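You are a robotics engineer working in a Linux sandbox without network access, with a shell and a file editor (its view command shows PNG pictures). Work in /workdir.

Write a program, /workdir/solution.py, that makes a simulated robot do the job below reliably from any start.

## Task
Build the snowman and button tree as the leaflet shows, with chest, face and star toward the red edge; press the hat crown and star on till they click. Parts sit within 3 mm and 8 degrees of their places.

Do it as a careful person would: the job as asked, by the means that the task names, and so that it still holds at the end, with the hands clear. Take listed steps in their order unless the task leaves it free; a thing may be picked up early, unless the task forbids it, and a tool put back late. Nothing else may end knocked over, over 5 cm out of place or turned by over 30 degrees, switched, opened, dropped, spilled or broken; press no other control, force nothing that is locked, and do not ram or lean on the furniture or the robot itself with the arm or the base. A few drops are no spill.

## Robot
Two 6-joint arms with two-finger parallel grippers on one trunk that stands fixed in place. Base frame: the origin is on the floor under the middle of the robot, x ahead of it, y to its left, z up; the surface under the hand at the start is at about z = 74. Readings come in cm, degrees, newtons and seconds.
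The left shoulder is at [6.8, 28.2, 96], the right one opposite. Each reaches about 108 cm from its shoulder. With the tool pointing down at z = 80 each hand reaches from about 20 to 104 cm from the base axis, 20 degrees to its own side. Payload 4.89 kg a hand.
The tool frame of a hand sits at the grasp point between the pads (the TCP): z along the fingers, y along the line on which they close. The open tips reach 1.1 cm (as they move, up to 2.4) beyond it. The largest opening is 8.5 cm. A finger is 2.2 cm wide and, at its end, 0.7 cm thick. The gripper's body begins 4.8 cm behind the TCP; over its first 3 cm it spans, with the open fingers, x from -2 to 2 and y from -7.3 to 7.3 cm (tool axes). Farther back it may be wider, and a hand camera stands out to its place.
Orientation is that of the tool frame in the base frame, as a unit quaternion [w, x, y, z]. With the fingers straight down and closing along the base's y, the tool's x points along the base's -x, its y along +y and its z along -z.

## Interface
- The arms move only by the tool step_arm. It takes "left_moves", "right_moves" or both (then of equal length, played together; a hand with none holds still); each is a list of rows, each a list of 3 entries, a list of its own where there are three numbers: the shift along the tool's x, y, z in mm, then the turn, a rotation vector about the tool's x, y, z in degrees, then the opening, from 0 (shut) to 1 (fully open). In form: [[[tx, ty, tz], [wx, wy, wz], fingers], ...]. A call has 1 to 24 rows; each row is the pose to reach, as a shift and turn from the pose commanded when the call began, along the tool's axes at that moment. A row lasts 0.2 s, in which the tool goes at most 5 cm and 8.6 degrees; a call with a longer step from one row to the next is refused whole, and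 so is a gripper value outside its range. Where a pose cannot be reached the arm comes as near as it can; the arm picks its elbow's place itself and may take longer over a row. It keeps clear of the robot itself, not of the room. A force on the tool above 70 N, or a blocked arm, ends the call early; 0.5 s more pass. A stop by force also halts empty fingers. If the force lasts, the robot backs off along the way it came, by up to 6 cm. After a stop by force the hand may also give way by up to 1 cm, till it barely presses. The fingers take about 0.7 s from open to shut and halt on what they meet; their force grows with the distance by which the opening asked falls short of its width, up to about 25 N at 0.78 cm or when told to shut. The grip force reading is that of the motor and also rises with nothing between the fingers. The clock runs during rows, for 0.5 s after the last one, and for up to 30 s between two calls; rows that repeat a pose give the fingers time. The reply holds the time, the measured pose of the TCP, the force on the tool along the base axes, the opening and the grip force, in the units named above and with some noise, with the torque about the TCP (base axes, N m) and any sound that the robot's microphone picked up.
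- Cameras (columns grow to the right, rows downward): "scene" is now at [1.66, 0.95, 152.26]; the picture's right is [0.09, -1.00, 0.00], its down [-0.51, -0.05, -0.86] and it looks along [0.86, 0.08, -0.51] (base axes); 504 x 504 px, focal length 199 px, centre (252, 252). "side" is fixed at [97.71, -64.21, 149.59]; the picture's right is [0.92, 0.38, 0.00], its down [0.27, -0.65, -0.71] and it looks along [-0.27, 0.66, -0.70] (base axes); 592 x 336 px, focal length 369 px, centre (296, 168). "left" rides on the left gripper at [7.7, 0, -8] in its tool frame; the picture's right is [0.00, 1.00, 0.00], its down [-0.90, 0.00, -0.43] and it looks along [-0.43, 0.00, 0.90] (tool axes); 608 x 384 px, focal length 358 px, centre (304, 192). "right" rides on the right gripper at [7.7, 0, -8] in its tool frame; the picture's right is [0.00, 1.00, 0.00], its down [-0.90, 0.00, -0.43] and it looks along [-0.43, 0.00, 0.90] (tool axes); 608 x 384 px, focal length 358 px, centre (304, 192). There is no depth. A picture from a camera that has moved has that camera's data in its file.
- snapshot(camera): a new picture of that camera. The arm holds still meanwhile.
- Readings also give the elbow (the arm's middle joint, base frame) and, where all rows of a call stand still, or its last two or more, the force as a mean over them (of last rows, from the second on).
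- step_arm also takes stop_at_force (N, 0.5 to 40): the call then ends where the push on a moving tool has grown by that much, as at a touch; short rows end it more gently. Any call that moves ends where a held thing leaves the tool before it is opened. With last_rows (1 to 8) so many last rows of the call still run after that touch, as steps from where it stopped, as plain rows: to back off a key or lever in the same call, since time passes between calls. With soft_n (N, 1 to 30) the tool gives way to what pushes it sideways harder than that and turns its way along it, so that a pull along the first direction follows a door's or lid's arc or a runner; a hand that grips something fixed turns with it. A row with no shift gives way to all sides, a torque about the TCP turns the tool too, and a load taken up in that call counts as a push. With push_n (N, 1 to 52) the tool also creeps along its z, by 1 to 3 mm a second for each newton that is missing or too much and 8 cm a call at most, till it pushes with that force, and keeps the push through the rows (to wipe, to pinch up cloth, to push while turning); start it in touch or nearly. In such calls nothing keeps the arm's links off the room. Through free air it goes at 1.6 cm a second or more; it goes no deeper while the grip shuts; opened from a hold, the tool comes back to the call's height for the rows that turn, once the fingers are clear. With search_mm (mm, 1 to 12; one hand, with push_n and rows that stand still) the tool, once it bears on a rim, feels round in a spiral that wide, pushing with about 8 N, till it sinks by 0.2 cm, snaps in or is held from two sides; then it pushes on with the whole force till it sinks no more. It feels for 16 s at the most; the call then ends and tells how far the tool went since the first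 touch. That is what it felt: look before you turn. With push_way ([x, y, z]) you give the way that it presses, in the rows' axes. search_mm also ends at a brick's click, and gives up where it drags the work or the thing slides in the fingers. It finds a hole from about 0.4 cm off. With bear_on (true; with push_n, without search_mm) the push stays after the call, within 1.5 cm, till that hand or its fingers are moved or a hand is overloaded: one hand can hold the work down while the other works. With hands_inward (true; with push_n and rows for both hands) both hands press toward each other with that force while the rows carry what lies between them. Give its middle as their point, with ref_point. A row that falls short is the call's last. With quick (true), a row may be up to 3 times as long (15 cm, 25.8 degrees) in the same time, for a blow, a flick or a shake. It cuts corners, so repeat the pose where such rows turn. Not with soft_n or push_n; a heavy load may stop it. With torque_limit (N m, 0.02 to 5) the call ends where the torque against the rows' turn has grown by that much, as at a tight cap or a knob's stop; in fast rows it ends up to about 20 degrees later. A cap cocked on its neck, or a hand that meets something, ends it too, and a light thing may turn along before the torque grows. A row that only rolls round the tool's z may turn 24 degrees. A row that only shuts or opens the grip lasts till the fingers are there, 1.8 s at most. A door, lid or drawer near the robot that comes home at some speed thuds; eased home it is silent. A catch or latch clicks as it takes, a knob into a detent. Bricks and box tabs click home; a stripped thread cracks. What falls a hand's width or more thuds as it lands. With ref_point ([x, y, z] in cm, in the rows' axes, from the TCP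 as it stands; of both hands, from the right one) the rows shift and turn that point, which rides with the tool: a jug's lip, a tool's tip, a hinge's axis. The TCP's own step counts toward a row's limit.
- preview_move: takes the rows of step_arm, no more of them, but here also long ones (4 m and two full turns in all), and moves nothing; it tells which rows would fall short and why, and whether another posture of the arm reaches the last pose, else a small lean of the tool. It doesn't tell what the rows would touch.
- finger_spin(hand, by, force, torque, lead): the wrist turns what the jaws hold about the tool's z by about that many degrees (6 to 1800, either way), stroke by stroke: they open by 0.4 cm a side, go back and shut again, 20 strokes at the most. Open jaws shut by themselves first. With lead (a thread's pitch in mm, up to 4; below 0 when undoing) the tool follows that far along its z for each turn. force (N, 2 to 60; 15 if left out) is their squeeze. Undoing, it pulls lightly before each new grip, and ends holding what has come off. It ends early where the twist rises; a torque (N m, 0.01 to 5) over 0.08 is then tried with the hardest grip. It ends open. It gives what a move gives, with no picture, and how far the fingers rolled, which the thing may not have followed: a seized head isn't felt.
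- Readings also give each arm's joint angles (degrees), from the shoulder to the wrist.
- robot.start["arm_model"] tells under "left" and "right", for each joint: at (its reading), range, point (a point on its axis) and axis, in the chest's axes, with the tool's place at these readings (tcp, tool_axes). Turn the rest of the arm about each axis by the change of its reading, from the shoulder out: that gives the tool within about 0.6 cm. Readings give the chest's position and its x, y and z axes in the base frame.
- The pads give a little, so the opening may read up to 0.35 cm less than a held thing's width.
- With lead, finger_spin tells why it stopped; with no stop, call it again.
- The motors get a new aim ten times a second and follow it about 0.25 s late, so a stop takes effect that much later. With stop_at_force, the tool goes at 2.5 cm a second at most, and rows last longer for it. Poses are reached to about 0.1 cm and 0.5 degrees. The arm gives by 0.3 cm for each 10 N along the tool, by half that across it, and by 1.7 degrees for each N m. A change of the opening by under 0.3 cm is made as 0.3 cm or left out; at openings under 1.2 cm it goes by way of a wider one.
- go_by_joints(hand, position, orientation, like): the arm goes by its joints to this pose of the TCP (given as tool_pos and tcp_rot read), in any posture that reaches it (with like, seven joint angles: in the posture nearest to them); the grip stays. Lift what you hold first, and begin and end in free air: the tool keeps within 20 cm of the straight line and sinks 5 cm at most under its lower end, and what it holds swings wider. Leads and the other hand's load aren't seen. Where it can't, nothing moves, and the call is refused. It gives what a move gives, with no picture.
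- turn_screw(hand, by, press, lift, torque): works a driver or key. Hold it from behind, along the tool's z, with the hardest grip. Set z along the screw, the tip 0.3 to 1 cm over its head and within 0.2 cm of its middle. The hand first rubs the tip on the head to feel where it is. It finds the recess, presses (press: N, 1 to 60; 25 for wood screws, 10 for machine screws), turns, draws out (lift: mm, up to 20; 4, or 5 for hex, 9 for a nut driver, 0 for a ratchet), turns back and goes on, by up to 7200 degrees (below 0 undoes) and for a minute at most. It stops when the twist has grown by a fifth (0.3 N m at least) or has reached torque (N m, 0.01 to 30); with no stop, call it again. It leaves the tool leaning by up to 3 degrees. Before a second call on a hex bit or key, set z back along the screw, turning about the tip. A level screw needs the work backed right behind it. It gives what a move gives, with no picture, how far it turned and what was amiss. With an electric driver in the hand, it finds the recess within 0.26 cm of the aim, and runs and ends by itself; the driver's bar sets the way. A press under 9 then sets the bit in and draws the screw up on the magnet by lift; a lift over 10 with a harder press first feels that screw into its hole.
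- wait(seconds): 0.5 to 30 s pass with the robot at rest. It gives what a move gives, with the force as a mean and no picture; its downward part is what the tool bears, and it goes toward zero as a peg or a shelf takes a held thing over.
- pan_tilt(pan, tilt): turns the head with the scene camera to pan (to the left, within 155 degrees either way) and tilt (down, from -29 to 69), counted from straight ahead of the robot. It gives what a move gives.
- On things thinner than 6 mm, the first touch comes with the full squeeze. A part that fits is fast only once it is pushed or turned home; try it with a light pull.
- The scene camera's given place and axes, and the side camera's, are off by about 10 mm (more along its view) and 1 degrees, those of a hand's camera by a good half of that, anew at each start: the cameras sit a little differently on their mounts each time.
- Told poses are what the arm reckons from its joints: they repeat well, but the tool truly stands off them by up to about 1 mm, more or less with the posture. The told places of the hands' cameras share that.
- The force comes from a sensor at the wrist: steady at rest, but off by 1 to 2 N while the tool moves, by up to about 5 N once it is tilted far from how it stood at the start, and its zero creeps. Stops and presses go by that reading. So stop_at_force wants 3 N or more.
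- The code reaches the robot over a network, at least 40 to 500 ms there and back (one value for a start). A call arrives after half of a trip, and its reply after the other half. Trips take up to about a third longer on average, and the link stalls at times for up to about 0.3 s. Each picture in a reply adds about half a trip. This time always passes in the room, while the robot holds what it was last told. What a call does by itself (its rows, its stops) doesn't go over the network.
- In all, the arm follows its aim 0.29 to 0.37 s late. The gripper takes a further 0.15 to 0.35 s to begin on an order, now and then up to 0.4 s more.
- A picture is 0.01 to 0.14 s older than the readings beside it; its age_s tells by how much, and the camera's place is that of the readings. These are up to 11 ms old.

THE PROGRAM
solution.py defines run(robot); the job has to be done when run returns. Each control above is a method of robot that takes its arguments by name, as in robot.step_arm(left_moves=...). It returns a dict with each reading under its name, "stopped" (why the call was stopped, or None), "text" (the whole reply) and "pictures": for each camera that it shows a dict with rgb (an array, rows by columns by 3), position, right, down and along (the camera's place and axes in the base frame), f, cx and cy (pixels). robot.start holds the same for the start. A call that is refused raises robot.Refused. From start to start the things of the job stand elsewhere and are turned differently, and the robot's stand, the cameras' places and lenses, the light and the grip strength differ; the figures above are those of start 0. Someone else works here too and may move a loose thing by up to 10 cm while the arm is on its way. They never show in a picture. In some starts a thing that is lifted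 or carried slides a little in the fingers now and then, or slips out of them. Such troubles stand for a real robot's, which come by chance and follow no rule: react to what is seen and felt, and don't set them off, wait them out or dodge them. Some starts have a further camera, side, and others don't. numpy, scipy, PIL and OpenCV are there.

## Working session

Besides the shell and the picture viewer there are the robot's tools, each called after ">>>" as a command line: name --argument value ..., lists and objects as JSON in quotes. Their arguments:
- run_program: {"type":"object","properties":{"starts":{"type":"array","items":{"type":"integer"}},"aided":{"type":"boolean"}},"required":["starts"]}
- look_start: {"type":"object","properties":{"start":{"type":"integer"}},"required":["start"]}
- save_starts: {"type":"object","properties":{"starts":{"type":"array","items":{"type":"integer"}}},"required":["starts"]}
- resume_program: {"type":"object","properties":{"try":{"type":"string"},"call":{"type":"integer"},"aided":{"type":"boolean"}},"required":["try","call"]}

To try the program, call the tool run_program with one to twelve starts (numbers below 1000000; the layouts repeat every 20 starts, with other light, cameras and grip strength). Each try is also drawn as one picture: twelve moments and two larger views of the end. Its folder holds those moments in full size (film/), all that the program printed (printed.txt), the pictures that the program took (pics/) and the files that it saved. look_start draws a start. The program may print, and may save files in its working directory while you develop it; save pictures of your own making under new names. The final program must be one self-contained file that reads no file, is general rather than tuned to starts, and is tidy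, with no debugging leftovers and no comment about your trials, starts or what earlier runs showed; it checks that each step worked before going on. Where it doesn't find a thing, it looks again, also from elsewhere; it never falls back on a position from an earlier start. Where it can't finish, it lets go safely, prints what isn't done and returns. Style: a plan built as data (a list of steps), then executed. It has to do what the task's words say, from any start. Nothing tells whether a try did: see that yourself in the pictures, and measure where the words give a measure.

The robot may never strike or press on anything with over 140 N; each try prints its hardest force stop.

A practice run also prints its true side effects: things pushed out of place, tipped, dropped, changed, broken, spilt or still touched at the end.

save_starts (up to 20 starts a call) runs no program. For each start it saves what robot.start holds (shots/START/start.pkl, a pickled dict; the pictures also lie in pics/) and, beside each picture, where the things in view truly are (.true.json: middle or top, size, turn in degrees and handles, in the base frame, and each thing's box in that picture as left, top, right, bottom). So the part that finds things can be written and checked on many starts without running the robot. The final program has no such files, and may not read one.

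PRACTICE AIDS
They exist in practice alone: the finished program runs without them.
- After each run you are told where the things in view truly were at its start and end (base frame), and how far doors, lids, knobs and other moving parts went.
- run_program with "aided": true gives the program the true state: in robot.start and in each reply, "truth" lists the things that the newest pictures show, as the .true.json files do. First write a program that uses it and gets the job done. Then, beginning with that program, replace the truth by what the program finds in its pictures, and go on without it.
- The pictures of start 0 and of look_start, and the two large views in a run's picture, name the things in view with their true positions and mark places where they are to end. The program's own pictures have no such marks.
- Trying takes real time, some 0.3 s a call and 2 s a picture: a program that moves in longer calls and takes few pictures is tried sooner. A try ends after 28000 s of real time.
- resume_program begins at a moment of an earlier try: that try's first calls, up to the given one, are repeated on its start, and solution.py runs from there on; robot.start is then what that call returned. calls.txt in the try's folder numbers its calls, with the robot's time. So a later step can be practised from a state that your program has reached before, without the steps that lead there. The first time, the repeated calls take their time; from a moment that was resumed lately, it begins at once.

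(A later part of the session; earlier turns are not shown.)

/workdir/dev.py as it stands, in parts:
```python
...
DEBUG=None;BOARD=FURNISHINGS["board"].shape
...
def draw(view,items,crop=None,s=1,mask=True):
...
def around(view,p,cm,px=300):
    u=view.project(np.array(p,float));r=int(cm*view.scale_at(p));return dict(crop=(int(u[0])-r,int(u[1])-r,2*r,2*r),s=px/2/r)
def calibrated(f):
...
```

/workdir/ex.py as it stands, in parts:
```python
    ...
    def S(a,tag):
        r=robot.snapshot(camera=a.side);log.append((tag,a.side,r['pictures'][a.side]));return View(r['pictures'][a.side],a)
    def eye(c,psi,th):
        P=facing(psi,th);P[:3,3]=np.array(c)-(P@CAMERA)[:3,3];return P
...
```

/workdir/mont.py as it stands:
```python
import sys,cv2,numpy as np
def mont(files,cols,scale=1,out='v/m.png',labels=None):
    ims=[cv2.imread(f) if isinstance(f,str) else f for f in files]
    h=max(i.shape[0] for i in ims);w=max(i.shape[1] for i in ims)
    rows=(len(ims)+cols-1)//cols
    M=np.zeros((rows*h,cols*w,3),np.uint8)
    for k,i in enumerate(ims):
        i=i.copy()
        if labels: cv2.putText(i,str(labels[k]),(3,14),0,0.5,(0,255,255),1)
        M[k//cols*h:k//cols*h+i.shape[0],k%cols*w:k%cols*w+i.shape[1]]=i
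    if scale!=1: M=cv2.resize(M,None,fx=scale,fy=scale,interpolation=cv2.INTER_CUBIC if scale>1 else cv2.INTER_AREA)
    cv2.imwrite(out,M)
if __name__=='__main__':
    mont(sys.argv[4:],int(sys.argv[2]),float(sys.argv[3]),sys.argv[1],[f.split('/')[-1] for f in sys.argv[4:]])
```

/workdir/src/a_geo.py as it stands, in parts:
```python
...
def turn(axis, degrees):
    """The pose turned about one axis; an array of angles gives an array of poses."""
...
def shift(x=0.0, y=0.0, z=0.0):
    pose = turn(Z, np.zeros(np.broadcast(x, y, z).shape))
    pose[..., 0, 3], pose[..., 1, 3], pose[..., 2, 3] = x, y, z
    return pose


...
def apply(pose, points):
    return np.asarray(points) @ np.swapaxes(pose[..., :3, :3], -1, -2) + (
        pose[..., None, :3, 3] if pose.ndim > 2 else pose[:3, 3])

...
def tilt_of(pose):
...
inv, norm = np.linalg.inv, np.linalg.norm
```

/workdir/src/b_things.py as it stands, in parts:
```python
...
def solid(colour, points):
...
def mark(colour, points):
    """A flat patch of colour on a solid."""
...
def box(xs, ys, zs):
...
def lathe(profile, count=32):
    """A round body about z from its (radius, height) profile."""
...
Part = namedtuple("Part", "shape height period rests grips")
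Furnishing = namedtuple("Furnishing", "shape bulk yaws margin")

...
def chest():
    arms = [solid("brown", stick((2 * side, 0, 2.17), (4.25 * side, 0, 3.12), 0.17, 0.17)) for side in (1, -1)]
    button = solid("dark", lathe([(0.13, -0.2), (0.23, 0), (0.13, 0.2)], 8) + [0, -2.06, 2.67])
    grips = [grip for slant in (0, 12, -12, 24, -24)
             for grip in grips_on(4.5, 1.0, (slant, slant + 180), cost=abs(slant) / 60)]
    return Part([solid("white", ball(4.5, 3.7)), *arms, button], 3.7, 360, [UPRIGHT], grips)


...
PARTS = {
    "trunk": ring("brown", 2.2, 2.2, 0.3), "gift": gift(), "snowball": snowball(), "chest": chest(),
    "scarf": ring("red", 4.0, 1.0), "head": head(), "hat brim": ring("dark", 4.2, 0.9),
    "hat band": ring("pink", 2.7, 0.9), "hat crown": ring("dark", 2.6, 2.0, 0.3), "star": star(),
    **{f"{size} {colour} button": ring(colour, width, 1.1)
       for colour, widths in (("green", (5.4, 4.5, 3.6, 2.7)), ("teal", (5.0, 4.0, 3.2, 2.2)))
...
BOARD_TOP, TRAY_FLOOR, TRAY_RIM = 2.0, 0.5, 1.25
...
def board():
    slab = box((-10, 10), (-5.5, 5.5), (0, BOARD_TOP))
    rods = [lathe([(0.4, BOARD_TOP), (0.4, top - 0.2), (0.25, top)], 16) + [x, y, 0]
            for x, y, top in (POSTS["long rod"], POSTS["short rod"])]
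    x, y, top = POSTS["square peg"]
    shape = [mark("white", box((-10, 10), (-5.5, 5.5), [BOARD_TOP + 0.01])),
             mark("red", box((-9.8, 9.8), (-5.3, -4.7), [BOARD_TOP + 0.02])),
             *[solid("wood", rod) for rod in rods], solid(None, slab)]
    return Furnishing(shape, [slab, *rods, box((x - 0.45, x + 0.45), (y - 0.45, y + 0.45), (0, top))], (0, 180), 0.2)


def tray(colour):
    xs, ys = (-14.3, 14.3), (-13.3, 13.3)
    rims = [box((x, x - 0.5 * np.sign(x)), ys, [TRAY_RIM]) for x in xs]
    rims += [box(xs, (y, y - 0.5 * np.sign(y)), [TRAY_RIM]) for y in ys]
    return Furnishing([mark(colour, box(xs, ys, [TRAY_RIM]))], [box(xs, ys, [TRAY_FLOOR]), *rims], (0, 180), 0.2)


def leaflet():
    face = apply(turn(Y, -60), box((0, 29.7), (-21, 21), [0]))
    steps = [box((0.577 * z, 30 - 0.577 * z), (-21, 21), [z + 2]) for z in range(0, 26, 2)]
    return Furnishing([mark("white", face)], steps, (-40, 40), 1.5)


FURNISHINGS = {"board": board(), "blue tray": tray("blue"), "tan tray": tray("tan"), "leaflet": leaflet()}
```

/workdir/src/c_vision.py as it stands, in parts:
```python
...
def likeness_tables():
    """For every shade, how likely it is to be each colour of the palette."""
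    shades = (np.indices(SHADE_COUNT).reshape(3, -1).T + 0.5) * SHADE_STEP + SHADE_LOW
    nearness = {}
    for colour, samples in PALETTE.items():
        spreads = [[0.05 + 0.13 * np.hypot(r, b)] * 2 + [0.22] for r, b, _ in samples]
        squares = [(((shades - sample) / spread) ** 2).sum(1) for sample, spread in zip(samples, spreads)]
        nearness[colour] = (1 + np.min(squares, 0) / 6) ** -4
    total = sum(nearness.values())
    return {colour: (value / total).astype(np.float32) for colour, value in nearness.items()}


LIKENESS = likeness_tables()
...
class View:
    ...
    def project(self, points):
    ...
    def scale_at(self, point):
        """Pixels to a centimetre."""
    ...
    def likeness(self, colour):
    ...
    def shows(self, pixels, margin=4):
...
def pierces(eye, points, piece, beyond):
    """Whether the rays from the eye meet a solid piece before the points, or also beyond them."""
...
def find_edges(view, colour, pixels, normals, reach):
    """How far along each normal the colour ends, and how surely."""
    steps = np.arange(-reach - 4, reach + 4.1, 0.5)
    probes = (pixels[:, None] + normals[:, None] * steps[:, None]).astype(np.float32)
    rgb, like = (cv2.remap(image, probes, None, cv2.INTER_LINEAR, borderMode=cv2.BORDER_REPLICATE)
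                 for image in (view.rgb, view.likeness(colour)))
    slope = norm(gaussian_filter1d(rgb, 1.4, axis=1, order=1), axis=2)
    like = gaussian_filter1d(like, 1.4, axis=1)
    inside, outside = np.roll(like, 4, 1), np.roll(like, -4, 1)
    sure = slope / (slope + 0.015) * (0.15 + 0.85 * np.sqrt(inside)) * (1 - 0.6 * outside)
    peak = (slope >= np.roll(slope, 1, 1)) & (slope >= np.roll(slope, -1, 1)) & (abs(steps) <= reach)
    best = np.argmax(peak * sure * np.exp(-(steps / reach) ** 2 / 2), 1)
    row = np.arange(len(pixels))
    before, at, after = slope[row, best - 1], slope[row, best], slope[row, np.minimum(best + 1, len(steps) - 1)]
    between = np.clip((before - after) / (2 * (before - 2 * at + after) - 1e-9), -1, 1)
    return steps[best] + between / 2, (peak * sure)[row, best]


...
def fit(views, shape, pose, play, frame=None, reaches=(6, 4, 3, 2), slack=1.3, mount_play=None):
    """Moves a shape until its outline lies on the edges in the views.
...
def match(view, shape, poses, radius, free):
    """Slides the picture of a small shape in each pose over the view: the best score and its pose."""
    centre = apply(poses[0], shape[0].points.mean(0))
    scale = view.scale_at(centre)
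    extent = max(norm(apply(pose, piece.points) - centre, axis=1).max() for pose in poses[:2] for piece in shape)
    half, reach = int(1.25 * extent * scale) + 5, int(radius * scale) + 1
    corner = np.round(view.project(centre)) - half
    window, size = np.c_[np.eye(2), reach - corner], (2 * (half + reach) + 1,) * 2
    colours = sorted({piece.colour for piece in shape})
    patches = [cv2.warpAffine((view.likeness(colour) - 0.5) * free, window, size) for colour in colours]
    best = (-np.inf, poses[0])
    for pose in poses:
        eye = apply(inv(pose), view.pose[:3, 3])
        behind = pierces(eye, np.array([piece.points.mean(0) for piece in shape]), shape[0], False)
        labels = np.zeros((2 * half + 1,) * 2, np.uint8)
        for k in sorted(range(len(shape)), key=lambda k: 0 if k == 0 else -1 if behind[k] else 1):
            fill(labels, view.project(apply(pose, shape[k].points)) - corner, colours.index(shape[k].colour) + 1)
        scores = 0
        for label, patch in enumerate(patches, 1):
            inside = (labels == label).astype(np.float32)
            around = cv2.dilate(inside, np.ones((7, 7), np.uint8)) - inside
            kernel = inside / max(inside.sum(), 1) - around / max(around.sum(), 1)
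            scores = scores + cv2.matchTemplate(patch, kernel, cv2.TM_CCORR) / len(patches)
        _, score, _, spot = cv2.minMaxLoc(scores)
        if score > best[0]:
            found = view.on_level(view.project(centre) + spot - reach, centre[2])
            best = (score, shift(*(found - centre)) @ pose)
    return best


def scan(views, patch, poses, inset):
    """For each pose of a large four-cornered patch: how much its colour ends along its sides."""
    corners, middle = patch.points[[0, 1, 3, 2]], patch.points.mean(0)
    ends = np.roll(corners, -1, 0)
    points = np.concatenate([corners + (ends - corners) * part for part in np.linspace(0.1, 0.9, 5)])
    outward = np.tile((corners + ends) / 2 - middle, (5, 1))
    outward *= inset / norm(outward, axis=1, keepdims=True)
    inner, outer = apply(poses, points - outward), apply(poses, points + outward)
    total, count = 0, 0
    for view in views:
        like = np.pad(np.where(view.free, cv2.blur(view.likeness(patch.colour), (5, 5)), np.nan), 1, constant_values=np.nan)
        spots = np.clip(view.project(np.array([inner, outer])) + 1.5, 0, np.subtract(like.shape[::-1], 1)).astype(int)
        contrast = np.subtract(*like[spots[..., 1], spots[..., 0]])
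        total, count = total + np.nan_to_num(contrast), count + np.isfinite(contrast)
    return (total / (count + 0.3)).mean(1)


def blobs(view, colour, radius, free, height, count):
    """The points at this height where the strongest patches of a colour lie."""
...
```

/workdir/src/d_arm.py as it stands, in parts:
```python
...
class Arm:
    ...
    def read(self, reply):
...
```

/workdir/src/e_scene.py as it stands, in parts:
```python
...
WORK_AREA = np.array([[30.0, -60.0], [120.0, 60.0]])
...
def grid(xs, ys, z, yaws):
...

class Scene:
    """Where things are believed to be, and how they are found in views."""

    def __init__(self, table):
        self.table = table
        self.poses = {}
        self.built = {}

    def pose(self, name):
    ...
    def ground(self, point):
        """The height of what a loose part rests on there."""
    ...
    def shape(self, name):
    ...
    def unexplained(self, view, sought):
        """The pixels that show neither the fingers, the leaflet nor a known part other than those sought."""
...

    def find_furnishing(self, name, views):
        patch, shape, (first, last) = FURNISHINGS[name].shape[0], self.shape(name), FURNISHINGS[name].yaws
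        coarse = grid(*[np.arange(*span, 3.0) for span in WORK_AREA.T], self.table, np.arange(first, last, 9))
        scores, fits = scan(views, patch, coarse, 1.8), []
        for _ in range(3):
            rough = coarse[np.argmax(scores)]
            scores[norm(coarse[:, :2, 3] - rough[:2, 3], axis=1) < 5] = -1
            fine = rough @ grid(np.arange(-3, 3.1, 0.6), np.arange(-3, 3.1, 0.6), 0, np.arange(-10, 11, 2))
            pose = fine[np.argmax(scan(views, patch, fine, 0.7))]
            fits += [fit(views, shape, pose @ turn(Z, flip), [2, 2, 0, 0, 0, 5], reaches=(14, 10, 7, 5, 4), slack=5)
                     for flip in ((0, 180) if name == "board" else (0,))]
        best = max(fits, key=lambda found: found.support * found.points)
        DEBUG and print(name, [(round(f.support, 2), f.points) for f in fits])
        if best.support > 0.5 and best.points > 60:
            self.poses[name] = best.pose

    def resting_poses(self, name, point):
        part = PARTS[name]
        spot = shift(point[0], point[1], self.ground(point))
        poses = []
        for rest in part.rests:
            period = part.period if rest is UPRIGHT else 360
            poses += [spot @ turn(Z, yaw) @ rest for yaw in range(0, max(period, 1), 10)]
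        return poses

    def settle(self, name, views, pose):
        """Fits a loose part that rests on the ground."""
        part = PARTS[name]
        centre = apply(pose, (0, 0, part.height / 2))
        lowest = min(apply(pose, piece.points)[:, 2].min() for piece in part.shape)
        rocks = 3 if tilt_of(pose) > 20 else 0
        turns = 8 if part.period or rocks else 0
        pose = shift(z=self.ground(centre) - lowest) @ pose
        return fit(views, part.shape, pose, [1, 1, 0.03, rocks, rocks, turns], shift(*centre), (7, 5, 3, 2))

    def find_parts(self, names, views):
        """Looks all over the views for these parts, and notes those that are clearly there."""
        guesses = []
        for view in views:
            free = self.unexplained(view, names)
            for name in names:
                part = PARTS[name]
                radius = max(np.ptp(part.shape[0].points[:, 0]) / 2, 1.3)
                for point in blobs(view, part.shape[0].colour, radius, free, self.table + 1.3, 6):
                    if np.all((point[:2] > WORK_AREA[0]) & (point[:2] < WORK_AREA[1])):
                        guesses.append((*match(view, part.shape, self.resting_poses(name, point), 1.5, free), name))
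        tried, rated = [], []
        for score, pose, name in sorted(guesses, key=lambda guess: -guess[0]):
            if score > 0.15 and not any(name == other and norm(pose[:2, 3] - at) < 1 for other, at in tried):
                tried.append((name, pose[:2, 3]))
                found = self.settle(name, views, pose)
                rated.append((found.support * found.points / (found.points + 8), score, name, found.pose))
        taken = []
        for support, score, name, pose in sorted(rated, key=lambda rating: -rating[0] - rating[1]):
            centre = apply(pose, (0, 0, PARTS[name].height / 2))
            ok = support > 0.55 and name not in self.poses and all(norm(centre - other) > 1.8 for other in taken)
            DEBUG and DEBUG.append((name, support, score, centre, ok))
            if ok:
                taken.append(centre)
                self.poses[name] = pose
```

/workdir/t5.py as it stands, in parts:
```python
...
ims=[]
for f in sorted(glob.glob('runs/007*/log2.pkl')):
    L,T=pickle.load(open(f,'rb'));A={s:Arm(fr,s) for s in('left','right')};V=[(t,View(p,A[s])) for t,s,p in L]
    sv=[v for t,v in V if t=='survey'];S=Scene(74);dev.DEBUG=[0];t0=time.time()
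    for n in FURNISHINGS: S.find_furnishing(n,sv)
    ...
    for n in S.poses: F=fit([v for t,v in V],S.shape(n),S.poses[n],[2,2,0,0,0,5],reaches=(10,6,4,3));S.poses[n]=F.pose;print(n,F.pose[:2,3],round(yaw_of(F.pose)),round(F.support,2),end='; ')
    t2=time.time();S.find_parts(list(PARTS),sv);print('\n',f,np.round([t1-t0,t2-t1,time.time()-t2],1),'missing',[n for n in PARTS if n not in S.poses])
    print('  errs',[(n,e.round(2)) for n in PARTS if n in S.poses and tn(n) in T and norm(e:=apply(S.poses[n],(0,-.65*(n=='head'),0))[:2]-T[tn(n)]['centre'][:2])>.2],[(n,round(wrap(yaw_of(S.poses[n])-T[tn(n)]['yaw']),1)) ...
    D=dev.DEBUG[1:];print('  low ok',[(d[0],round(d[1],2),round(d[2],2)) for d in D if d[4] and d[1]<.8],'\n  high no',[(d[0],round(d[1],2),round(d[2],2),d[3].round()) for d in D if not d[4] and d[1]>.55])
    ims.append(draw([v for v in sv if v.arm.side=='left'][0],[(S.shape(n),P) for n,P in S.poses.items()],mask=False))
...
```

View /workdir/v/a.png

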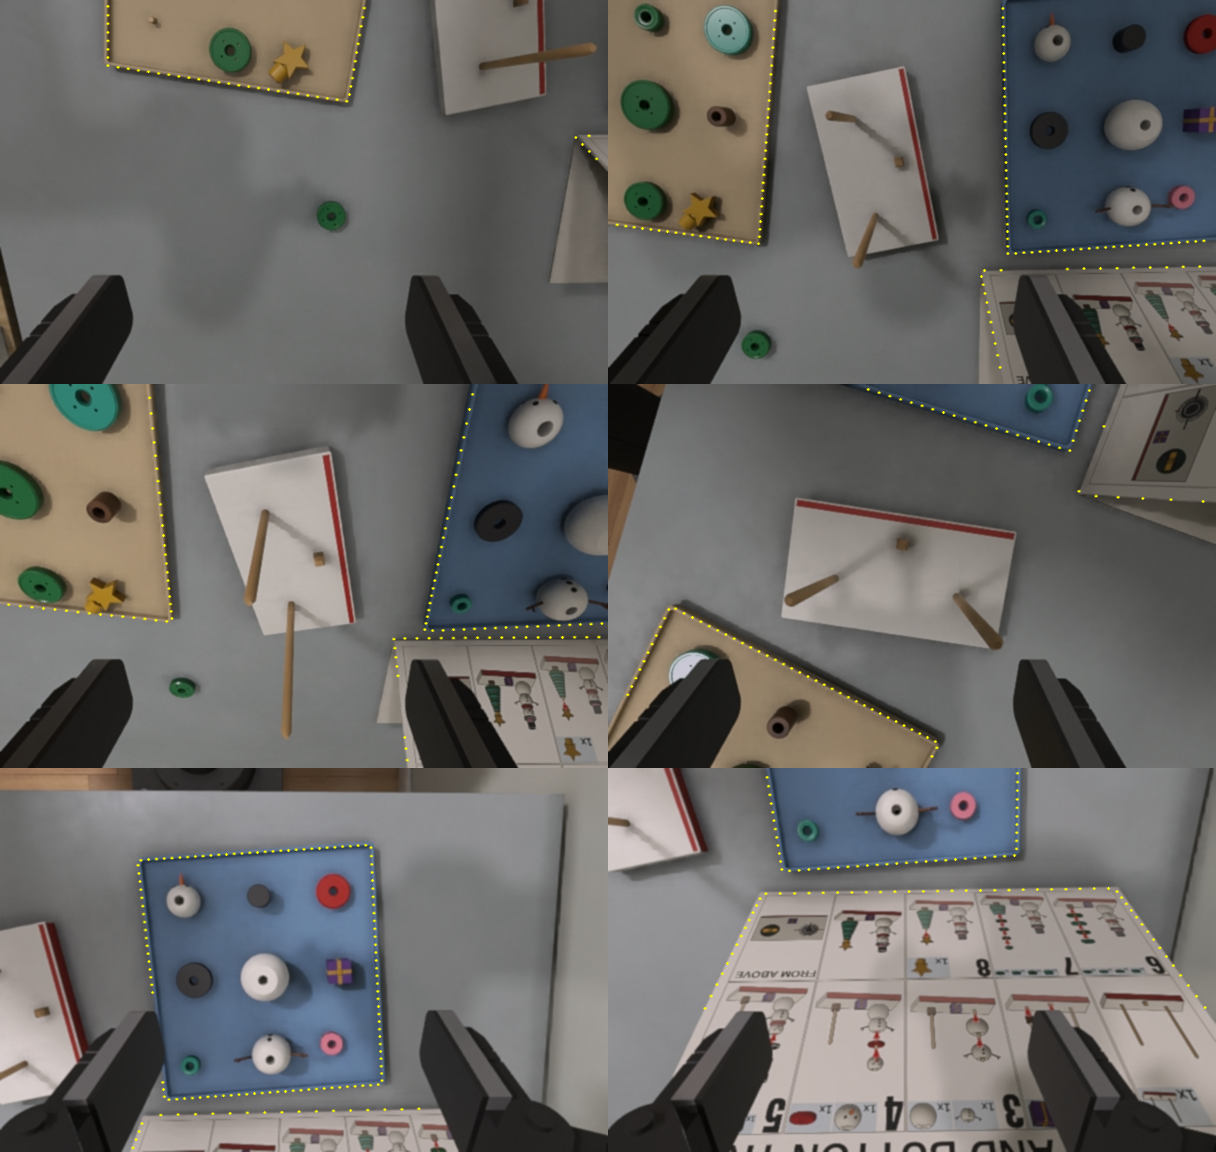

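```bash
cd /workdir/src && python - <<'E'
s=open('b_things.py').read()
s=s.replace('Furnishing = namedtuple("Furnishing", "shape bulk yaws margin")','Furnishing = namedtuple("Furnishing", "patch shape bulk yaws margin")')
s=s.replace('''    return Furnishing(shape, [slab, *rods, box((x - 0.45, x + 0.45), (y - 0.45, y + 0.45), (0, top))], (0, 180), 0.2)''','''    peg = box((x - 0.45, x + 0.45), (y - 0.45, y + 0.45), (0, top))
    return Furnishing(shape[0], shape, [slab, *rods, peg], (0, 180), 0.2)''')
s=s.replace("xs, ys = (-14.3, 14.3), (-13.3, 13.3)","xs, ys = (-14.45, 14.45), (-13.5, 13.5)")
s=s.replace('''    return Furnishing([mark(colour, box(xs, ys, [TRAY_RIM]))], [box(xs, ys, [TRAY_FLOOR]), *rims], (0, 180), 0.2)''','''    return Furnishing(mark(colour, box(xs, ys, [TRAY_RIM])), [solid(colour, box(xs, ys, (0, TRAY_RIM)))],
                      [box(xs, ys, [TRAY_FLOOR]), *rims], (0, 180), 0.25)''')
s=s.replace('''    face = apply(turn(Y, -60), box((0, 29.7), (-21, 21), [0]))
    steps = [box((0.577 * z, 30 - 0.577 * z), (-21, 21), [z + 2]) for z in range(0, 26, 2)]
    return Furnishing([mark("white", face)], steps, (-40, 40), 1.5)''','''    face = mark("white", apply(turn(Y, -62), box((0, 29.7), (-21, 21), [0])))
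    steps = [box((0.53 * z, 18), (-21, 21), [z + 2]) for z in range(0, 26, 2)]
    return Furnishing(face, [face], steps, (-40, 40), 1.2)''')
s=s.replace('arms = [solid("brown", stick','arms = [solid("twig", stick')
open('b_things.py','w').write(s)
s=open('c_vision.py').read()
s=s.replace('''    total = sum(nearness.values())
''','''    total = sum(nearness.values())
    nearness["twig"] = nearness["brown"] + nearness["dark"] + nearness["grey"] * (shades[:, 2] < -0.2)
''')
s=s.replace("cv2.blur(view.likeness(patch.colour), (5, 5))","cv2.blur(view.likeness(patch.colour), (5, 5)) ** 2")
open('c_vision.py','w').write(s)
s=open('e_scene.py').read()
i=s.index("    def find_furnishing");j=s.index("    def resting_poses")
s=s[:i]+'''    def find_furnishing(self, name, views):
        """Looks all over the views for the board, a tray or the leaflet, and notes it if it is there."""
        patch, (first, last) = FURNISHINGS[name].patch, FURNISHINGS[name].yaws
        coarse = grid(*[np.arange(*span, 3.0) for span in WORK_AREA.T], self.table, np.arange(first, last, 9))
        scores, rated = scan(views, patch, coarse, 1.8), []
        for _ in range(3):
            rough = coarse[np.argmax(scores)]
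            scores[norm(coarse[:, :2, 3] - rough[:2, 3], axis=1) < 5] = -1
            fine = rough @ grid(np.arange(-3, 3.1, 0.6), np.arange(-3, 3.1, 0.6), 0, np.arange(-10, 11, 2))
            contrast = scan(views, patch, fine, 0.8)
            for flip in (0, 180) if name == "board" else (0,):
                found = fit(views, self.shape(name), fine[np.argmax(contrast)] @ turn(Z, flip), [2, 2, 0, 0, 0, 5],
                            reaches=(14, 10, 7, 5, 4), slack=4)
                rated.append((contrast.max() * found.support, found))
        rating, best = max(rated, key=lambda item: item[0])
        DEBUG and print(name, [(round(r, 2), round(f.support, 2), f.points) for r, f in rated[:3]])
        if rating > 0.06 and best.support > 0.5:
            self.poses[name] = best.pose

'''+s[j:]
open('e_scene.py','w').write(s)
E
cd .. && sed -i "s/runs\/007\*\/log2.pkl'))/runs\/007*\/log2.pkl'))+['runs\/008_start12\/log2.pkl']/; s/for t,s,p in L\]/for t,s,p in L if t in('survey','board')]/; s/S.find_parts(list(PARTS),sv)/S.find_parts(list(PARTS),[v for t,v in V])/; s/if not d\[4\] and d\[1\]>.55/if not d[4] and d[1]>.7/" t5.py && python t5.py | sed 's/np.float64//g;s/array//g;s/[()]//g'
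```

```text
board [0.13, 0.46, 1270, 0.22, 0.76, 1236, 0.08, 0.55, 484]
blue tray [0.61, 0.84, 274, 0.22, 0.66, 241, 0.13, 0.46, 390]
tan tray [0.26, 0.77, 260, 0.11, 0.58, 236, 0.12, 0.58, 260]
leaflet [0.06, 0.58, 196, 0.06, 0.75, 62, 0.14, 0.93, 109]
board [58.67 -1.46] -84 0.98; blue tray [54.27 25.  ] 2 0.83; tan tray [ 54.45 -29.26] 0 0.87; leaflet [76.9  24.72] -10 0.64; 
 runs/007_start101/log2.pkl [ 5.7  1.9 49.9] missing []
  errs ['large teal button', [-0.11, -0.24]] ['chest', 99.0, 'head', -0.6]
  low ok ['large teal button', 0.76, 0.68, 'medium teal button', 0.74, 0.62, 'chest', 0.6, 0.44] 
  high no ['large teal button', 0.73, 0.28, [ 45., -38.,  75.]]
board [0.23, 0.55, 1254, 0.36, 0.87, 1279, 0.08, 0.44, 1041]
blue tray [0.69, 0.85, 340, 0.25, 0.6, 335, 0.22, 0.6, 333]
tan tray [0.31, 0.93, 231, 0.12, 0.7, 243, 0.1, 0.57, 303]
leaflet [0.03, 0.37, 199, 0.05, 0.55, 129, 0.04, 0.52, 183]
board [75.77 -3.57] -97 0.99; blue tray [69.85 23.77] -1 0.73; tan tray [ 68.97 -30.78] 2 0.88; 
 runs/007_start102/log2.pkl [ 5.6  1.6 42.6] missing ['chest']
  errs [] ['head', 0.7]
  low ok ['medium teal button', 0.73, 0.64] 
  high no []
board [0.11, 0.74, 1307, 0.06, 0.44, 1371, 0.04, 0.39, 368]
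blue tray [0.6, 0.87, 255, 0.25, 0.7, 229, 0.2, 0.57, 327]
tan tray [0.02, 0.32, 268, 0.02, 0.48, 226, 0.01, 0.36, 349]
leaflet [0.04, 0.76, 37, 0.03, 0.52, 42, 0.02, 0.52, 162]
board [73.91  2.36] 133 0.81; blue tray [74.1  30.96] 0 0.76; 
 runs/007_start103/log2.pkl [ 4.6  1.3 27.7] missing ['chest', 'widest green button', 'medium teal button']
  errs ['trunk', [ 0.33, -0.64], 'small green button', [ 0.09, -0.56], 'widest teal button', [ 0.12, -0.5 ], 'large teal button', [-0.02, -0.28]] ['head', -0.8]
  low ok ['widest teal button', 0.66, 0.84, 'hat band', 0.68, 0.68, 'large teal button', 0.57, 0.78, 'hat brim', 0.77, 0.55, 'trunk', 0.61, 0.68, 'small green button', 0.63, 0.65, 'star', 0.7, 0.57, 'hat crown', 0.66, 0.54, 'snowball', 0.68, 0.43, 'head', 0.69, 0.4, 'large green button', 0.8, 0.26] 
  high no []
board [0.19, 0.53, 1160, 0.25, 0.73, 1291, 0.08, 0.43, 812]
blue tray [0.7, 0.91, 306, 0.24, 0.61, 275, 0.09, 0.37, 290]
tan tray [0.38, 0.87, 241, 0.14, 0.52, 268, 0.16, 0.66, 223]
leaflet [0.03, 0.39, 213, 0.03, 0.33, 220, 0.15, 0.78, 127]
board [59.27 -4.79] -168 0.97; blue tray [54.59 23.57] 4 0.78; tan tray [ 52.48 -30.66] 172 0.76; leaflet [72.25 29.02] 1 0.6; 
 runs/007_start104/log2.pkl [ 5.5  1.9 43. ] missing []
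  errs ['snowball', [-0.17,  0.12]] ['chest', -96.9, 'head', -0.5]
  low ok ['star', 0.78, 0.74, 'large teal button', 0.77, 0.65, 'medium teal button', 0.57, 0.64, 'chest', 0.57, 0.36] 
  high no ['snowball', 0.87, 0.55, [55., 24., 77.], 'snowball', 0.87, 0.23, [55., 24., 77.]]
board [0.19, 0.5, 1291, 0.33, 0.87, 1318, 0.1, 0.55, 392]
blue tray [0.61, 0.8, 243, 0.22, 0.58, 228, 0.14, 0.54, 253]
tan tray [0.37, 0.94, 302, 0.14, 0.63, 312, 0.11, 0.64, 319]
leaflet [0.08, 0.78, 53, 0.14, 0.94, 63, 0.04, 0.39, 231]
board [62.38  3.4 ] -51 0.99; blue tray [64.28 32.15] -3 0.75; tan tray [ 64.48 -24.24] 0 0.84; leaflet [84.66 35.96] -8 0.71; 
 runs/007_start105/log2.pkl [ 4.6  2.1 45.4] missing []
  errs ['hat band', [0.07, 0.21]] ['chest', 179.5, 'head', 0.2]
  low ok ['scarf', 0.79, 0.8, 'small teal button', 0.8, 0.79, 'star', 0.78, 0.69] 
  high no []
board [0.19, 0.66, 1310, 0.14, 0.47, 1206, 0.07, 0.5, 423]
blue tray [0.59, 0.76, 284, 0.21, 0.57, 260, 0.19, 0.49, 332]
tan tray [0.37, 0.93, 317, 0.15, 0.59, 295, 0.14, 0.7, 262]
leaflet [0.12, 0.9, 70, 0.04, 0.38, 230, 0.06, 0.5, 229]
board [59.54  3.43] 63 0.95; blue tray [59.48 29.92] 0 0.81; tan tray [ 58.95 -24.86] -2 0.89; leaflet [82.75 29.34] 10 0.65; 
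 runs/007_start106/log2.pkl [ 5.2  1.7 45.3] missing []
  errs [] ['chest', 0.0, 'head', -0.3]
  low ok [] 
  high no []
board [0.2, 0.52, 1332, 0.28, 0.73, 1419, 0.09, 0.54, 350]
blue tray [0.63, 0.83, 280, 0.19, 0.49, 348, 0.21, 0.58, 255]
tan tray [0.39, 0.9, 322, 0.17, 0.64, 298, 0.13, 0.6, 281]
leaflet [0.16, 0.93, 70, 0.06, 0.63, 106, 0.05, 0.52, 202]
board [66.66  2.11] -91 0.99; blue tray [59.46 30.42] 174 0.88; tan tray [ 59.58 -24.27] 0 0.72; leaflet [81.68 29.26] 10 0.6; 
 runs/007_start107/log2.pkl [ 5.5  2.  48.8] missing []
  errs [] ['chest', -0.1, 'head', -1.0]
  low ok ['star', 0.77, 0.74, 'medium teal button', 0.77, 0.67] 
  high no []
board [0.42, 0.99, 772, 0.23, 0.53, 859, 0.09, 0.53, 396]
blue tray [0.76, 1.0, 156, 0.22, 0.63, 150, 0.24, 0.62, 172]
tan tray [0.4, 1.0, 155, 0.12, 0.59, 175, 0.13, 0.6, 163]
leaflet [0.07, 0.56, 74, 0.15, 1.0, 68, 0.03, 0.36, 91]
board [56.38 -2.11] 5 0.97; blue tray [53.72 24.79] -3 0.76; tan tray [ 52.41 -28.34] 171 0.88; leaflet [71.03 34.19] 0 0.72; 
 runs/008_start12/log2.pkl [ 3.3  1.4 21.8] missing ['chest']
  errs [] ['head', 0.5]
  low ok ['hat band', 0.79, 0.8, 'scarf', 0.7, 0.78, 'snowball', 0.72, 0.68, 'medium teal button', 0.79, 0.59, 'large teal button', 0.66, 0.67, 'star', 0.63, 0.68, 'gift', 0.77, 0.47, 'head', 0.75, 0.45, 'hat crown', 0.71, 0.25] 
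  high no ['snowball', 0.73, 0.32, [54., 25., 77.]]
```

```bash
cd /workdir/src && python - <<'E'
s=open('c_vision.py').read()
s=s.replace('''    window, size = np.c_[np.eye(2), reach - corner], (2 * (half + reach) + 1,) * 2
    colours = sorted({piece.colour for piece in shape})
    patches = [cv2.warpAffine((view.likeness(colour) - 0.5) * free, window, size) for colour in colours]
''','''    shade, known = (cv2.warpAffine(image, np.c_[np.eye(2), reach - corner], (2 * (half + reach) + 1,) * 2,
                                   flags=cv2.INTER_NEAREST) for image in (view.shade, free.view(np.uint8)))
    colours = sorted({piece.colour for piece in shape})
    patches = [(LIKENESS[colour][shade] - 0.5) * known for colour in colours]
''')
s=s.replace('''    rgb, like = (cv2.remap(image, probes, None, cv2.INTER_LINEAR, borderMode=cv2.BORDER_REPLICATE)
                 for image in (view.rgb, view.likeness(colour)))
''','''    rgb = cv2.remap(view.rgb, probes, None, cv2.INTER_LINEAR, borderMode=cv2.BORDER_REPLICATE)
    like = LIKENESS[colour][cv2.remap(view.shade, probes, None, cv2.INTER_NEAREST, borderMode=cv2.BORDER_REPLICATE)]
''')
open('c_vision.py','w').write(s)
E
cd .. && cat > t8.py <<'E'
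from dev import *
ims=[]
for f,ks in(('runs/008_start12/log2.pkl',None),('runs/007_start104/log2.pkl',1),('runs/007_start101/log2.pkl',1)):
    V,T=calibrated(f);S=Scene(74.5);c=np.array(T['snowman chest']['centre']);sh=PARTS['chest'].shape
    for t,v in V:
        if t in('chest','survey','board') and v.shows(v.project(c)[None],25)[0] and len(ims)<18:
            ps=S.resting_poses('chest',c);sc=[match(v,sh,[p],1.5,v.free) for p in ps];k=np.argmax([s[0] for s in sc]);kt=int(round(T['snowman chest']['yaw']/10))%36
            F=S.settle('chest',[v],sc[k][1]);G=S.settle('chest',[v],sc[kt][1])
            print(t,k,kt,np.round([sc[k][0],sc[kt][0],sc[(kt+18)%36][0],sc[(kt+9)%36][0],F.support,G.support],2))
            ims.append(draw(v,[(sh,F.pose)],**around(v,c,5,240)))
mont(ims,6,1,'v/a.png')
E
python t8.py
```

```text
right [-0.05  0.04 -0.09  0.2 ] [-0.06  0.41  0.3   0.28  0.29 -0.14] 0.98
left [0.   0.11 0.02 0.16] [-0.03 -0.38  0.   -0.37 -0.2  -0.21] 0.98
board 19 27 [0.31 0.27 0.27 0.19 0.62 0.84]
survey 35 27 [0.4  0.32 0.32 0.34 0.64 1.  ]
survey 19 27 [0.41 0.31 0.32 0.36 0.6  0.98]
board 24 27 [0.31 0.28 0.28 0.18 0.62 0.85]
board 13 27 [0.22 0.19 0.18 0.15 0.68 0.84]
chest 27 27 [0.49 0.49 0.3  0.28 0.97 0.97]
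chest 27 27 [0.31 0.31 0.3  0.16 0.94 0.94]
chest 25 27 [0.32 0.27 0.27 0.16 0.24 0.93]
chest 9 27 [0.31 0.31 0.31 0.19 0.83 0.83]
chest 27 27 [0.28 0.28 0.27 0.27 0.92 0.92]
chest 27 27 [0.46 0.46 0.29 0.29 0.95 0.95]
right [ 0.11 -0.04 -0.04  0.56] [ 1.08 -0.18  0.48  0.04  0.18 -0.26] 0.98
left [ 0.16 -0.02 -0.1   0.46] [ 0.25  0.55 -0.18 -0.44  0.73  0.05] 0.97
survey 26 27 [0.32 0.25 0.28 0.16 0.95 0.94]
board 9 27 [0.33 0.24 0.33 0.18 0.78 0.81]
survey 0 27 [0.33 0.27 0.27 0.33 0.64 0.98]
survey 18 27 [0.37 0.3  0.27 0.36 0.62 0.98]
survey 18 27 [0.3  0.24 0.28 0.18 0.61 0.95]
board 25 27 [0.31 0.24 0.28 0.18 0.32 0.85]
board 27 27 [0.19 0.19 0.18 0.17 0.8  0.8 ]
right [-0.01  0.    0.01  0.14] [-0.15  0.18 -1.88 -0.11 -0.09  0.42] 0.98
left [-0.1  -0.06 -0.02  0.14] [-0.74 -0.1  -0.66  0.32 -0.11  0.5 ] 0.99
```

View /workdir/v/a.png

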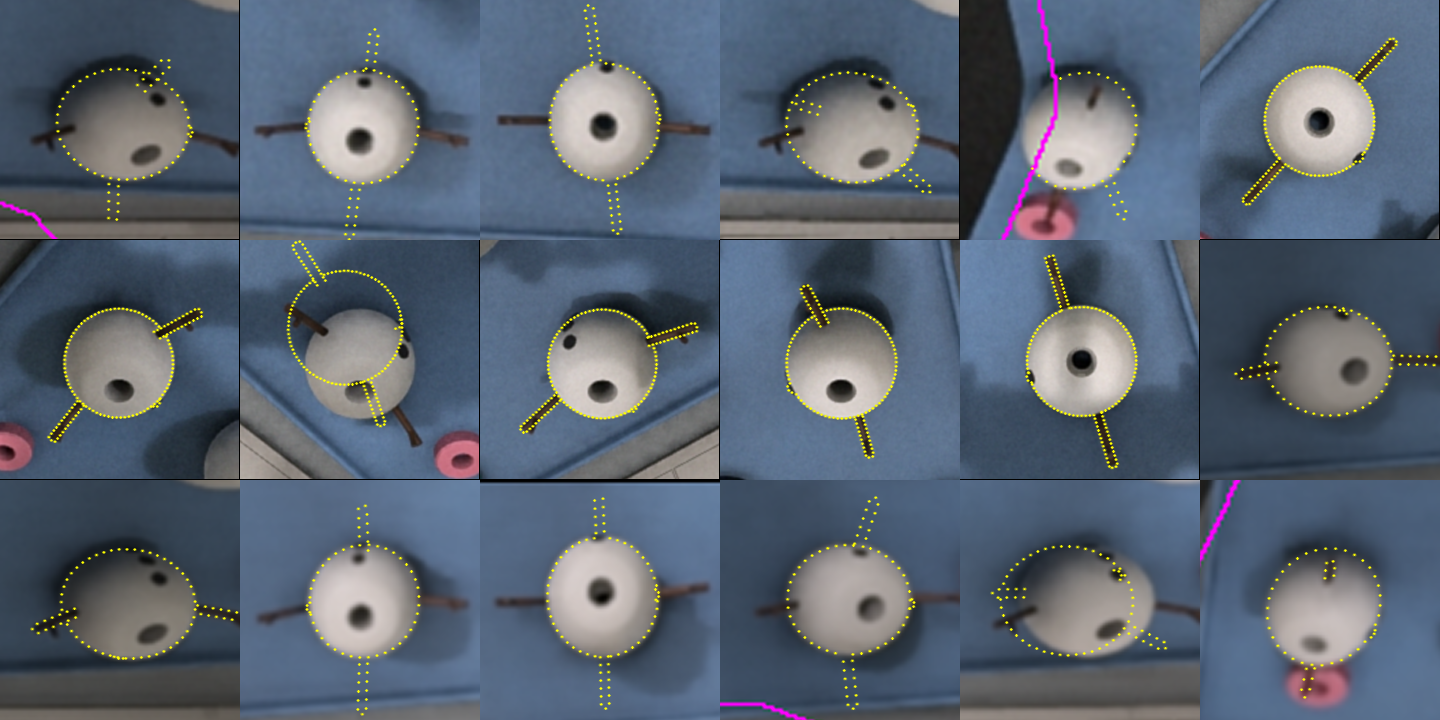

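```bash
cd /workdir/src && python - <<'E'
s=open('c_vision.py').read()
s=s.replace('''        scores = 0
        for label, patch in enumerate(patches, 1):''','''        scores, weights = 0, np.sqrt(np.bincount(labels.ravel(), minlength=len(colours) + 1)[1:] + 1)
        for label, (patch, weight) in enumerate(zip(patches, weights / weights.sum()), 1):''')
s=s.replace("cv2.TM_CCORR) / len(patches)","cv2.TM_CCORR) * weight")
s+='''

def shows_front(views, shape, pose):
    """Whether the chest's top button lies on the side that the pose calls its front."""
    evidence = 0.0
    for view, side in product(views, (1, -1)):
        spots = np.array([(0, -2.02 * side, 2.78), (0, -1.6 * side, 3.4)])
        pixels = view.project(apply(pose, spots))
        if view.shows(pixels).all() and not pierces(apply(inv(pose), view.pose[:3, 3]), spots, shape[0], False).any():
            button, snow = (cv2.getRectSubPix(view.rgb, (1, 1), tuple(pixel)).mean() for pixel in pixels)
            evidence += side * (0.6 - button / snow) * view.scale_at(pose[:3, 3]) ** 2
    return evidence >= 0
'''
open('c_vision.py','w').write(s)
s=open('b_things.py').read()
s=s.replace('''    button = solid("dark", lathe([(0.13, -0.2), (0.23, 0), (0.13, 0.2)], 8) + [0, -2.06, 2.67])
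''','').replace("*arms, button]","*arms]")
open('b_things.py','w').write(s)
s=open('e_scene.py').read()
i=s.index("    def settle")
s=s[:i]+'''    def settle(self, name, views, pose):
        """Fits a loose part that rests on the ground."""
        part = PARTS[name]
        rocks = 3 if tilt_of(pose) > 20 else 0
        play = [1, 1, 0.03, rocks, rocks, 8 if part.period or rocks else 0]
        for reaches in ((7, 5), (3, 2)):
            lowest = min(apply(pose, piece.points)[:, 2].min() for piece in part.shape)
            pose = shift(z=self.ground(middle_of(name, pose)) - lowest) @ pose
            found = fit(views, part.shape, pose, play, shift(*middle_of(name, pose)), reaches)
            pose = found.pose
        return found

    def face_front(self, name, views, pose):
        return pose @ turn(Z, 180) if name == "chest" and not shows_front(views, PARTS[name].shape, pose) else pose

    def sight(self, name, view, point, radius, free):
        """The part as one view shows it near a point: how sure that is, and its pose."""
        score, pose = match(view, PARTS[name].shape, self.resting_poses(name, point), radius, free)
        if score < 0.12:
            return 0.0, pose
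        found = self.settle(name, [view], pose)
        return found.support * found.points / (found.points + 4) * min(1, 0.6 + score), found.pose

    def find_parts(self, names, views):
        """Looks all over the views for these parts, and notes those that are clearly there."""
        sightings = []
        for view in views:
            free = self.unexplained(view, names)
            for name in names:
                core = PARTS[name].shape[0]
                for point in blobs(view, core.colour, max(np.ptp(core.points[:, 0]) / 2, 1.3), free, self.table + 1.3, 5):
                    if np.all((point[:2] > WORK_AREA[0]) & (point[:2] < WORK_AREA[1])):
                        sure, pose = self.sight(name, view, point, 1.5, free)
                        sightings.append((name, sure, pose, middle_of(name, pose), view))
        rated = []
        for name, sure, pose, centre, _ in sightings:
            alike = [(other, view) for its, other, _, at, view in sightings if its == name and norm(at - centre) < 0.8]
            rated.append((sure + 0.3 * sum(max(other - 0.6, 0) for other, _ in alike), name, sure, pose, centre))
        taken = []
        for rating, name, sure, pose, centre in sorted(rated, key=lambda item: -item[0]):
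            ok = sure > 0.62 and name not in self.poses and all(norm(centre - other) > 1.8 for other in taken)
            DEBUG and DEBUG.append((name, sure, rating, centre, ok))
            if ok:
                taken.append(centre)
                self.poses[name] = self.face_front(name, views, pose)
'''
s=s.replace('''class Scene:''','''def middle_of(name, pose):
    return apply(pose, (0, 0, PARTS[name].height / 2))


class Scene:''')
s=s.replace('''        scores, rated = scan(views, patch, coarse, 1.8), []
''','''        if name == "leaflet":
            coarse = coarse[coarse[:, 0, 3] > min((pose[0, 3] for pose in self.poses.values()), default=0) + 8]
        scores, rated = scan(views, patch, coarse, 1.8), []
''')
open('e_scene.py','w').write(s)
E
cd .. && sed -i "s/S.find_parts(list(PARTS),\[v for t,v in V\])/S.find_parts(list(PARTS),sv)/; s/dev.DEBUG=\[0\];t0/dev.DEBUG=None;t0/; s/t2=time.time();/t2=time.time();dev.DEBUG=[0];/; s/if not d\[4\] and d\[1\]>.7/if not d[4] and d[1]>.6 and norm(d[3]-middle_of(d[0],S.poses.get(d[0],np.eye(4))))>1/" t5.py && python t5.py | sed 's/np.float64//g;s/array//g;s/[()]//g'
```

```text
board [58.67 -1.46] -84 0.98; blue tray [54.27 25.  ] 2 0.83; tan tray [ 54.45 -29.26] 0 0.87; leaflet [76.9  24.72] -10 0.64; 
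 runs/007_start101/log2.pkl [2.6 0.6 6. ] missing ['large teal button']
  errs ['medium teal button', [-9.15,  0.06]] ['chest', 179.8, 'head', -0.2]
  low ok ['medium teal button', 0.75, 0.8] 
  high no ['large teal button', 0.71, 0.77, [ 45., -21.,  75.], 'medium teal button', 0.72, 0.75, [ 55., -38.,  75.], 'large teal button', 0.7, 0.73, [ 45., -38.,  75.], 'large teal button', 0.67, 0.73, [ 45., -21.,  75.], 'medium green button', 0.69, 0.72, [ 71., -19.,  75.], 'large green button', 0.63, 0.64, [ 54., -29.,  75.], 'medium teal button', 0.62, 0.62, [ 54., -39.,  75.], 'large teal button', 0.6, 0.6, [ 54., -39.,  75.]]
board [75.77 -3.57] -97 0.99; blue tray [69.85 23.77] -1 0.73; tan tray [ 68.97 -30.78] 2 0.88; leaflet [81.38  4.59] -35 0.31; 
 runs/007_start102/log2.pkl [2.7 0.6 7. ] missing []
  errs ['widest teal button', [-0.42,  0.09]] ['chest', -179.9, 'head', -0.5]
  low ok ['small teal button', 0.79, 0.95, 'large green button', 0.74, 0.78] 
  high no ['medium teal button', 0.76, 0.81, [ 60., -39.,  75.], 'large teal button', 0.61, 0.61, [ 60., -22.,  75.]]
board [73.91  2.36] 133 0.81; blue tray [74.1  30.96] 0 0.77; 
 runs/007_start103/log2.pkl [3.9 0.9 7.2] missing ['chest', 'hat band']
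  errs ['widest green button', [ 0.26, -0.62], 'medium green button', [ 0.03, -0.27], 'small green button', [ 0.13, -0.6 ], 'widest teal button', [-0.2 , -0.05], 'large teal button', [-0.05, -0.63], 'medium teal button', [ 0.16, -0.17], 'small teal button', [ 0.03, -0.2 ]] ['head', -0.8]
  low ok ['star', 0.79, 0.85, 'large green button', 0.76, 0.81, 'trunk', 0.65, 0.67] 
  high no ['widest teal button', 0.69, 0.72, [ 72., -27.,  75.], 'widest teal button', 0.62, 0.66, [ 72., -28.,  75.], 'widest teal button', 0.62, 0.66, [ 72., -27.,  75.], 'small teal button', 0.62, 0.63, [ 71., -36.,  75.]]
board [59.27 -4.79] -168 0.97; blue tray [54.59 23.57] 4 0.78; tan tray [ 52.48 -30.67] 172 0.76; leaflet [72.25 29.02] 1 0.59; 
 runs/007_start104/log2.pkl [4.2 0.6 6.2] missing ['medium teal button']
  errs ['snowball', [-0.21,  0.15]] ['chest', 180.0, 'head', 1.6]
  low ok ['large teal button', 0.76, 0.81] 
  high no ['large teal button', 0.69, 0.72, [ 45., -21.,  75.], 'large teal button', 0.63, 0.67, [ 45., -21.,  75.], 'medium teal button', 0.62, 0.62, [ 51., -39.,  75.], 'medium teal button', 0.6, 0.6, [ 42., -37.,  75.]]
board [62.38  3.4 ] -51 0.98; blue tray [64.28 32.15] -3 0.75; tan tray [ 64.48 -24.24] 0 0.84; leaflet [84.66 35.96] -8 0.71; 
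 runs/007_start105/log2.pkl [3.5 1.  6.3] missing []
  errs [] ['chest', 179.4, 'head', 1.1]
  low ok ['small teal button', 0.79, 0.89, 'star', 0.78, 0.87, 'hat band', 0.74, 0.86] 
  high no ['medium teal button', 0.7, 0.73, [ 55., -33.,  75.], 'medium green button', 0.65, 0.66, [ 74., -23.,  75.], 'star', 0.63, 0.64, [ 81., -14.,  75.]]
board [59.54  3.43] 63 0.95; blue tray [59.48 29.92] 0 0.81; tan tray [ 58.95 -24.85] -2 0.9; leaflet [82.74 29.33] 10 0.65; 
 runs/007_start106/log2.pkl [4.1 0.6 6.4] missing []
  errs [] ['chest', 180.0, 'head', -0.1]
  low ok [] 
  high no ['large green button', 0.7, 0.73, [ 59., -25.,  75.], 'medium green button', 0.69, 0.71, [ 76., -16.,  75.], 'medium teal button', 0.65, 0.68, [ 49., -33.,  75.], 'medium teal button', 0.64, 0.66, [ 50., -33.,  75.], 'small teal button', 0.6, 0.6, [ 59., -34.,  75.], 'small green button', 0.6, 0.6, [ 69., -25.,  75.]]
board [66.66  2.11] -91 0.99; blue tray [59.46 30.42] 174 0.88; tan tray [ 59.58 -24.27] 0 0.72; leaflet [81.68 29.26] 10 0.6; 
 runs/007_start107/log2.pkl [3.3 0.7 6.3] missing []
  errs ['chest', [0.15, 0.18]] ['chest', 179.8, 'head', 0.2]
  low ok ['star', 0.77, 0.87] 
  high no ['medium teal button', 0.61, 0.61, [ 50., -33.,  75.]]
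board [56.38 -2.11] 5 0.97; blue tray [53.72 24.79] -3 0.76; tan tray [ 52.41 -28.34] 171 0.88; leaflet [71.03 34.19] 0 0.72; 
 runs/008_start12/log2.pkl [1.9 0.5 3.7] missing []
  errs ['large teal button', [-0.24, -0.15]] ['chest', -179.7, 'head', 1.2]
  low ok ['medium teal button', 0.79, 0.85, 'hat brim', 0.78, 0.84, 'star', 0.76, 0.8, 'hat band', 0.72, 0.79, 'hat crown', 0.68, 0.7, 'large teal button', 0.64, 0.66] 
  high no []
```

```bash
cd /workdir && sed -i 's/(0, -2.02 \* side, 2.78), (0, -1.6 \* side, 3.4)/(0, -2.06 * side, 2.8), (0, -1.66 * side, 3.4)/' src/c_vision.py && cat > t9.py <<'E'
from dev import *
ims=[]
for f in('runs/008_start12/log2.pkl','runs/007_start104/log2.pkl','runs/007_start101/log2.pkl'):
    V,T=calibrated(f);S=Scene(74.5);v=V[0][1]
    for n in('widest teal','large teal','medium teal','small green'):
        c=np.array(T[n+' tree button']['centre']);sh=PARTS[n+' button'].shape
        F=S.settle(n+' button',[v],shift(*c[:2],74.5));sc=match(v,sh,[F.pose],1,v.free)[0];print(n,round(F.support,2),round(sc,2),F.pose[:2,3]-c[:2])
        im=draw(v,[(sh,F.pose)],**around(v,c,3.5,180));ims.append(im)
        w=v.rgb;v.rgb=np.dstack([v.likeness(sh[0].colour)]*3)*2;ims.append(draw(v,[],**around(v,c,3.5,180)));v.rgb=w
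mont(ims,8,1,'v/a.png')
E
python t9.py
```

```text
right [-0.05  0.04 -0.09  0.2 ] [-0.06  0.41  0.3   0.28  0.29 -0.14] 0.98
left [0.   0.11 0.02 0.16] [-0.03 -0.38  0.   -0.37 -0.2  -0.21] 0.98
widest teal 0.96 0.69 [0.02 0.03]
large teal 0.71 0.67 [-0.25 -0.15]
medium teal 0.89 0.6 [0.03 0.03]
small green 1.0 0.65 [-0.06  0.03]
right [ 0.11 -0.04 -0.04  0.56] [ 1.08 -0.18  0.48  0.04  0.18 -0.26] 0.98
left [ 0.16 -0.02 -0.1   0.46] [ 0.25  0.55 -0.18 -0.44  0.73  0.05] 0.97
widest teal 0.93 0.71 [-0.08  0.08]
large teal 0.87 0.65 [-0.12  0.03]
medium teal 0.73 0.64 [-0.02  0.06]
small green 0.96 0.67 [-0.02  0.07]
right [-0.01  0.    0.01  0.14] [-0.15  0.18 -1.88 -0.11 -0.09  0.42] 0.98
left [-0.1  -0.06 -0.02  0.14] [-0.74 -0.1  -0.66  0.32 -0.11  0.5 ] 0.99
widest teal 0.98 0.73 [-0.09 -0.04]
large teal 0.78 0.67 [-0.13 -0.26]
medium teal 0.82 0.62 [ 0.02 -0.03]
small green 1.0 0.69 [-0.03 -0.01]
```

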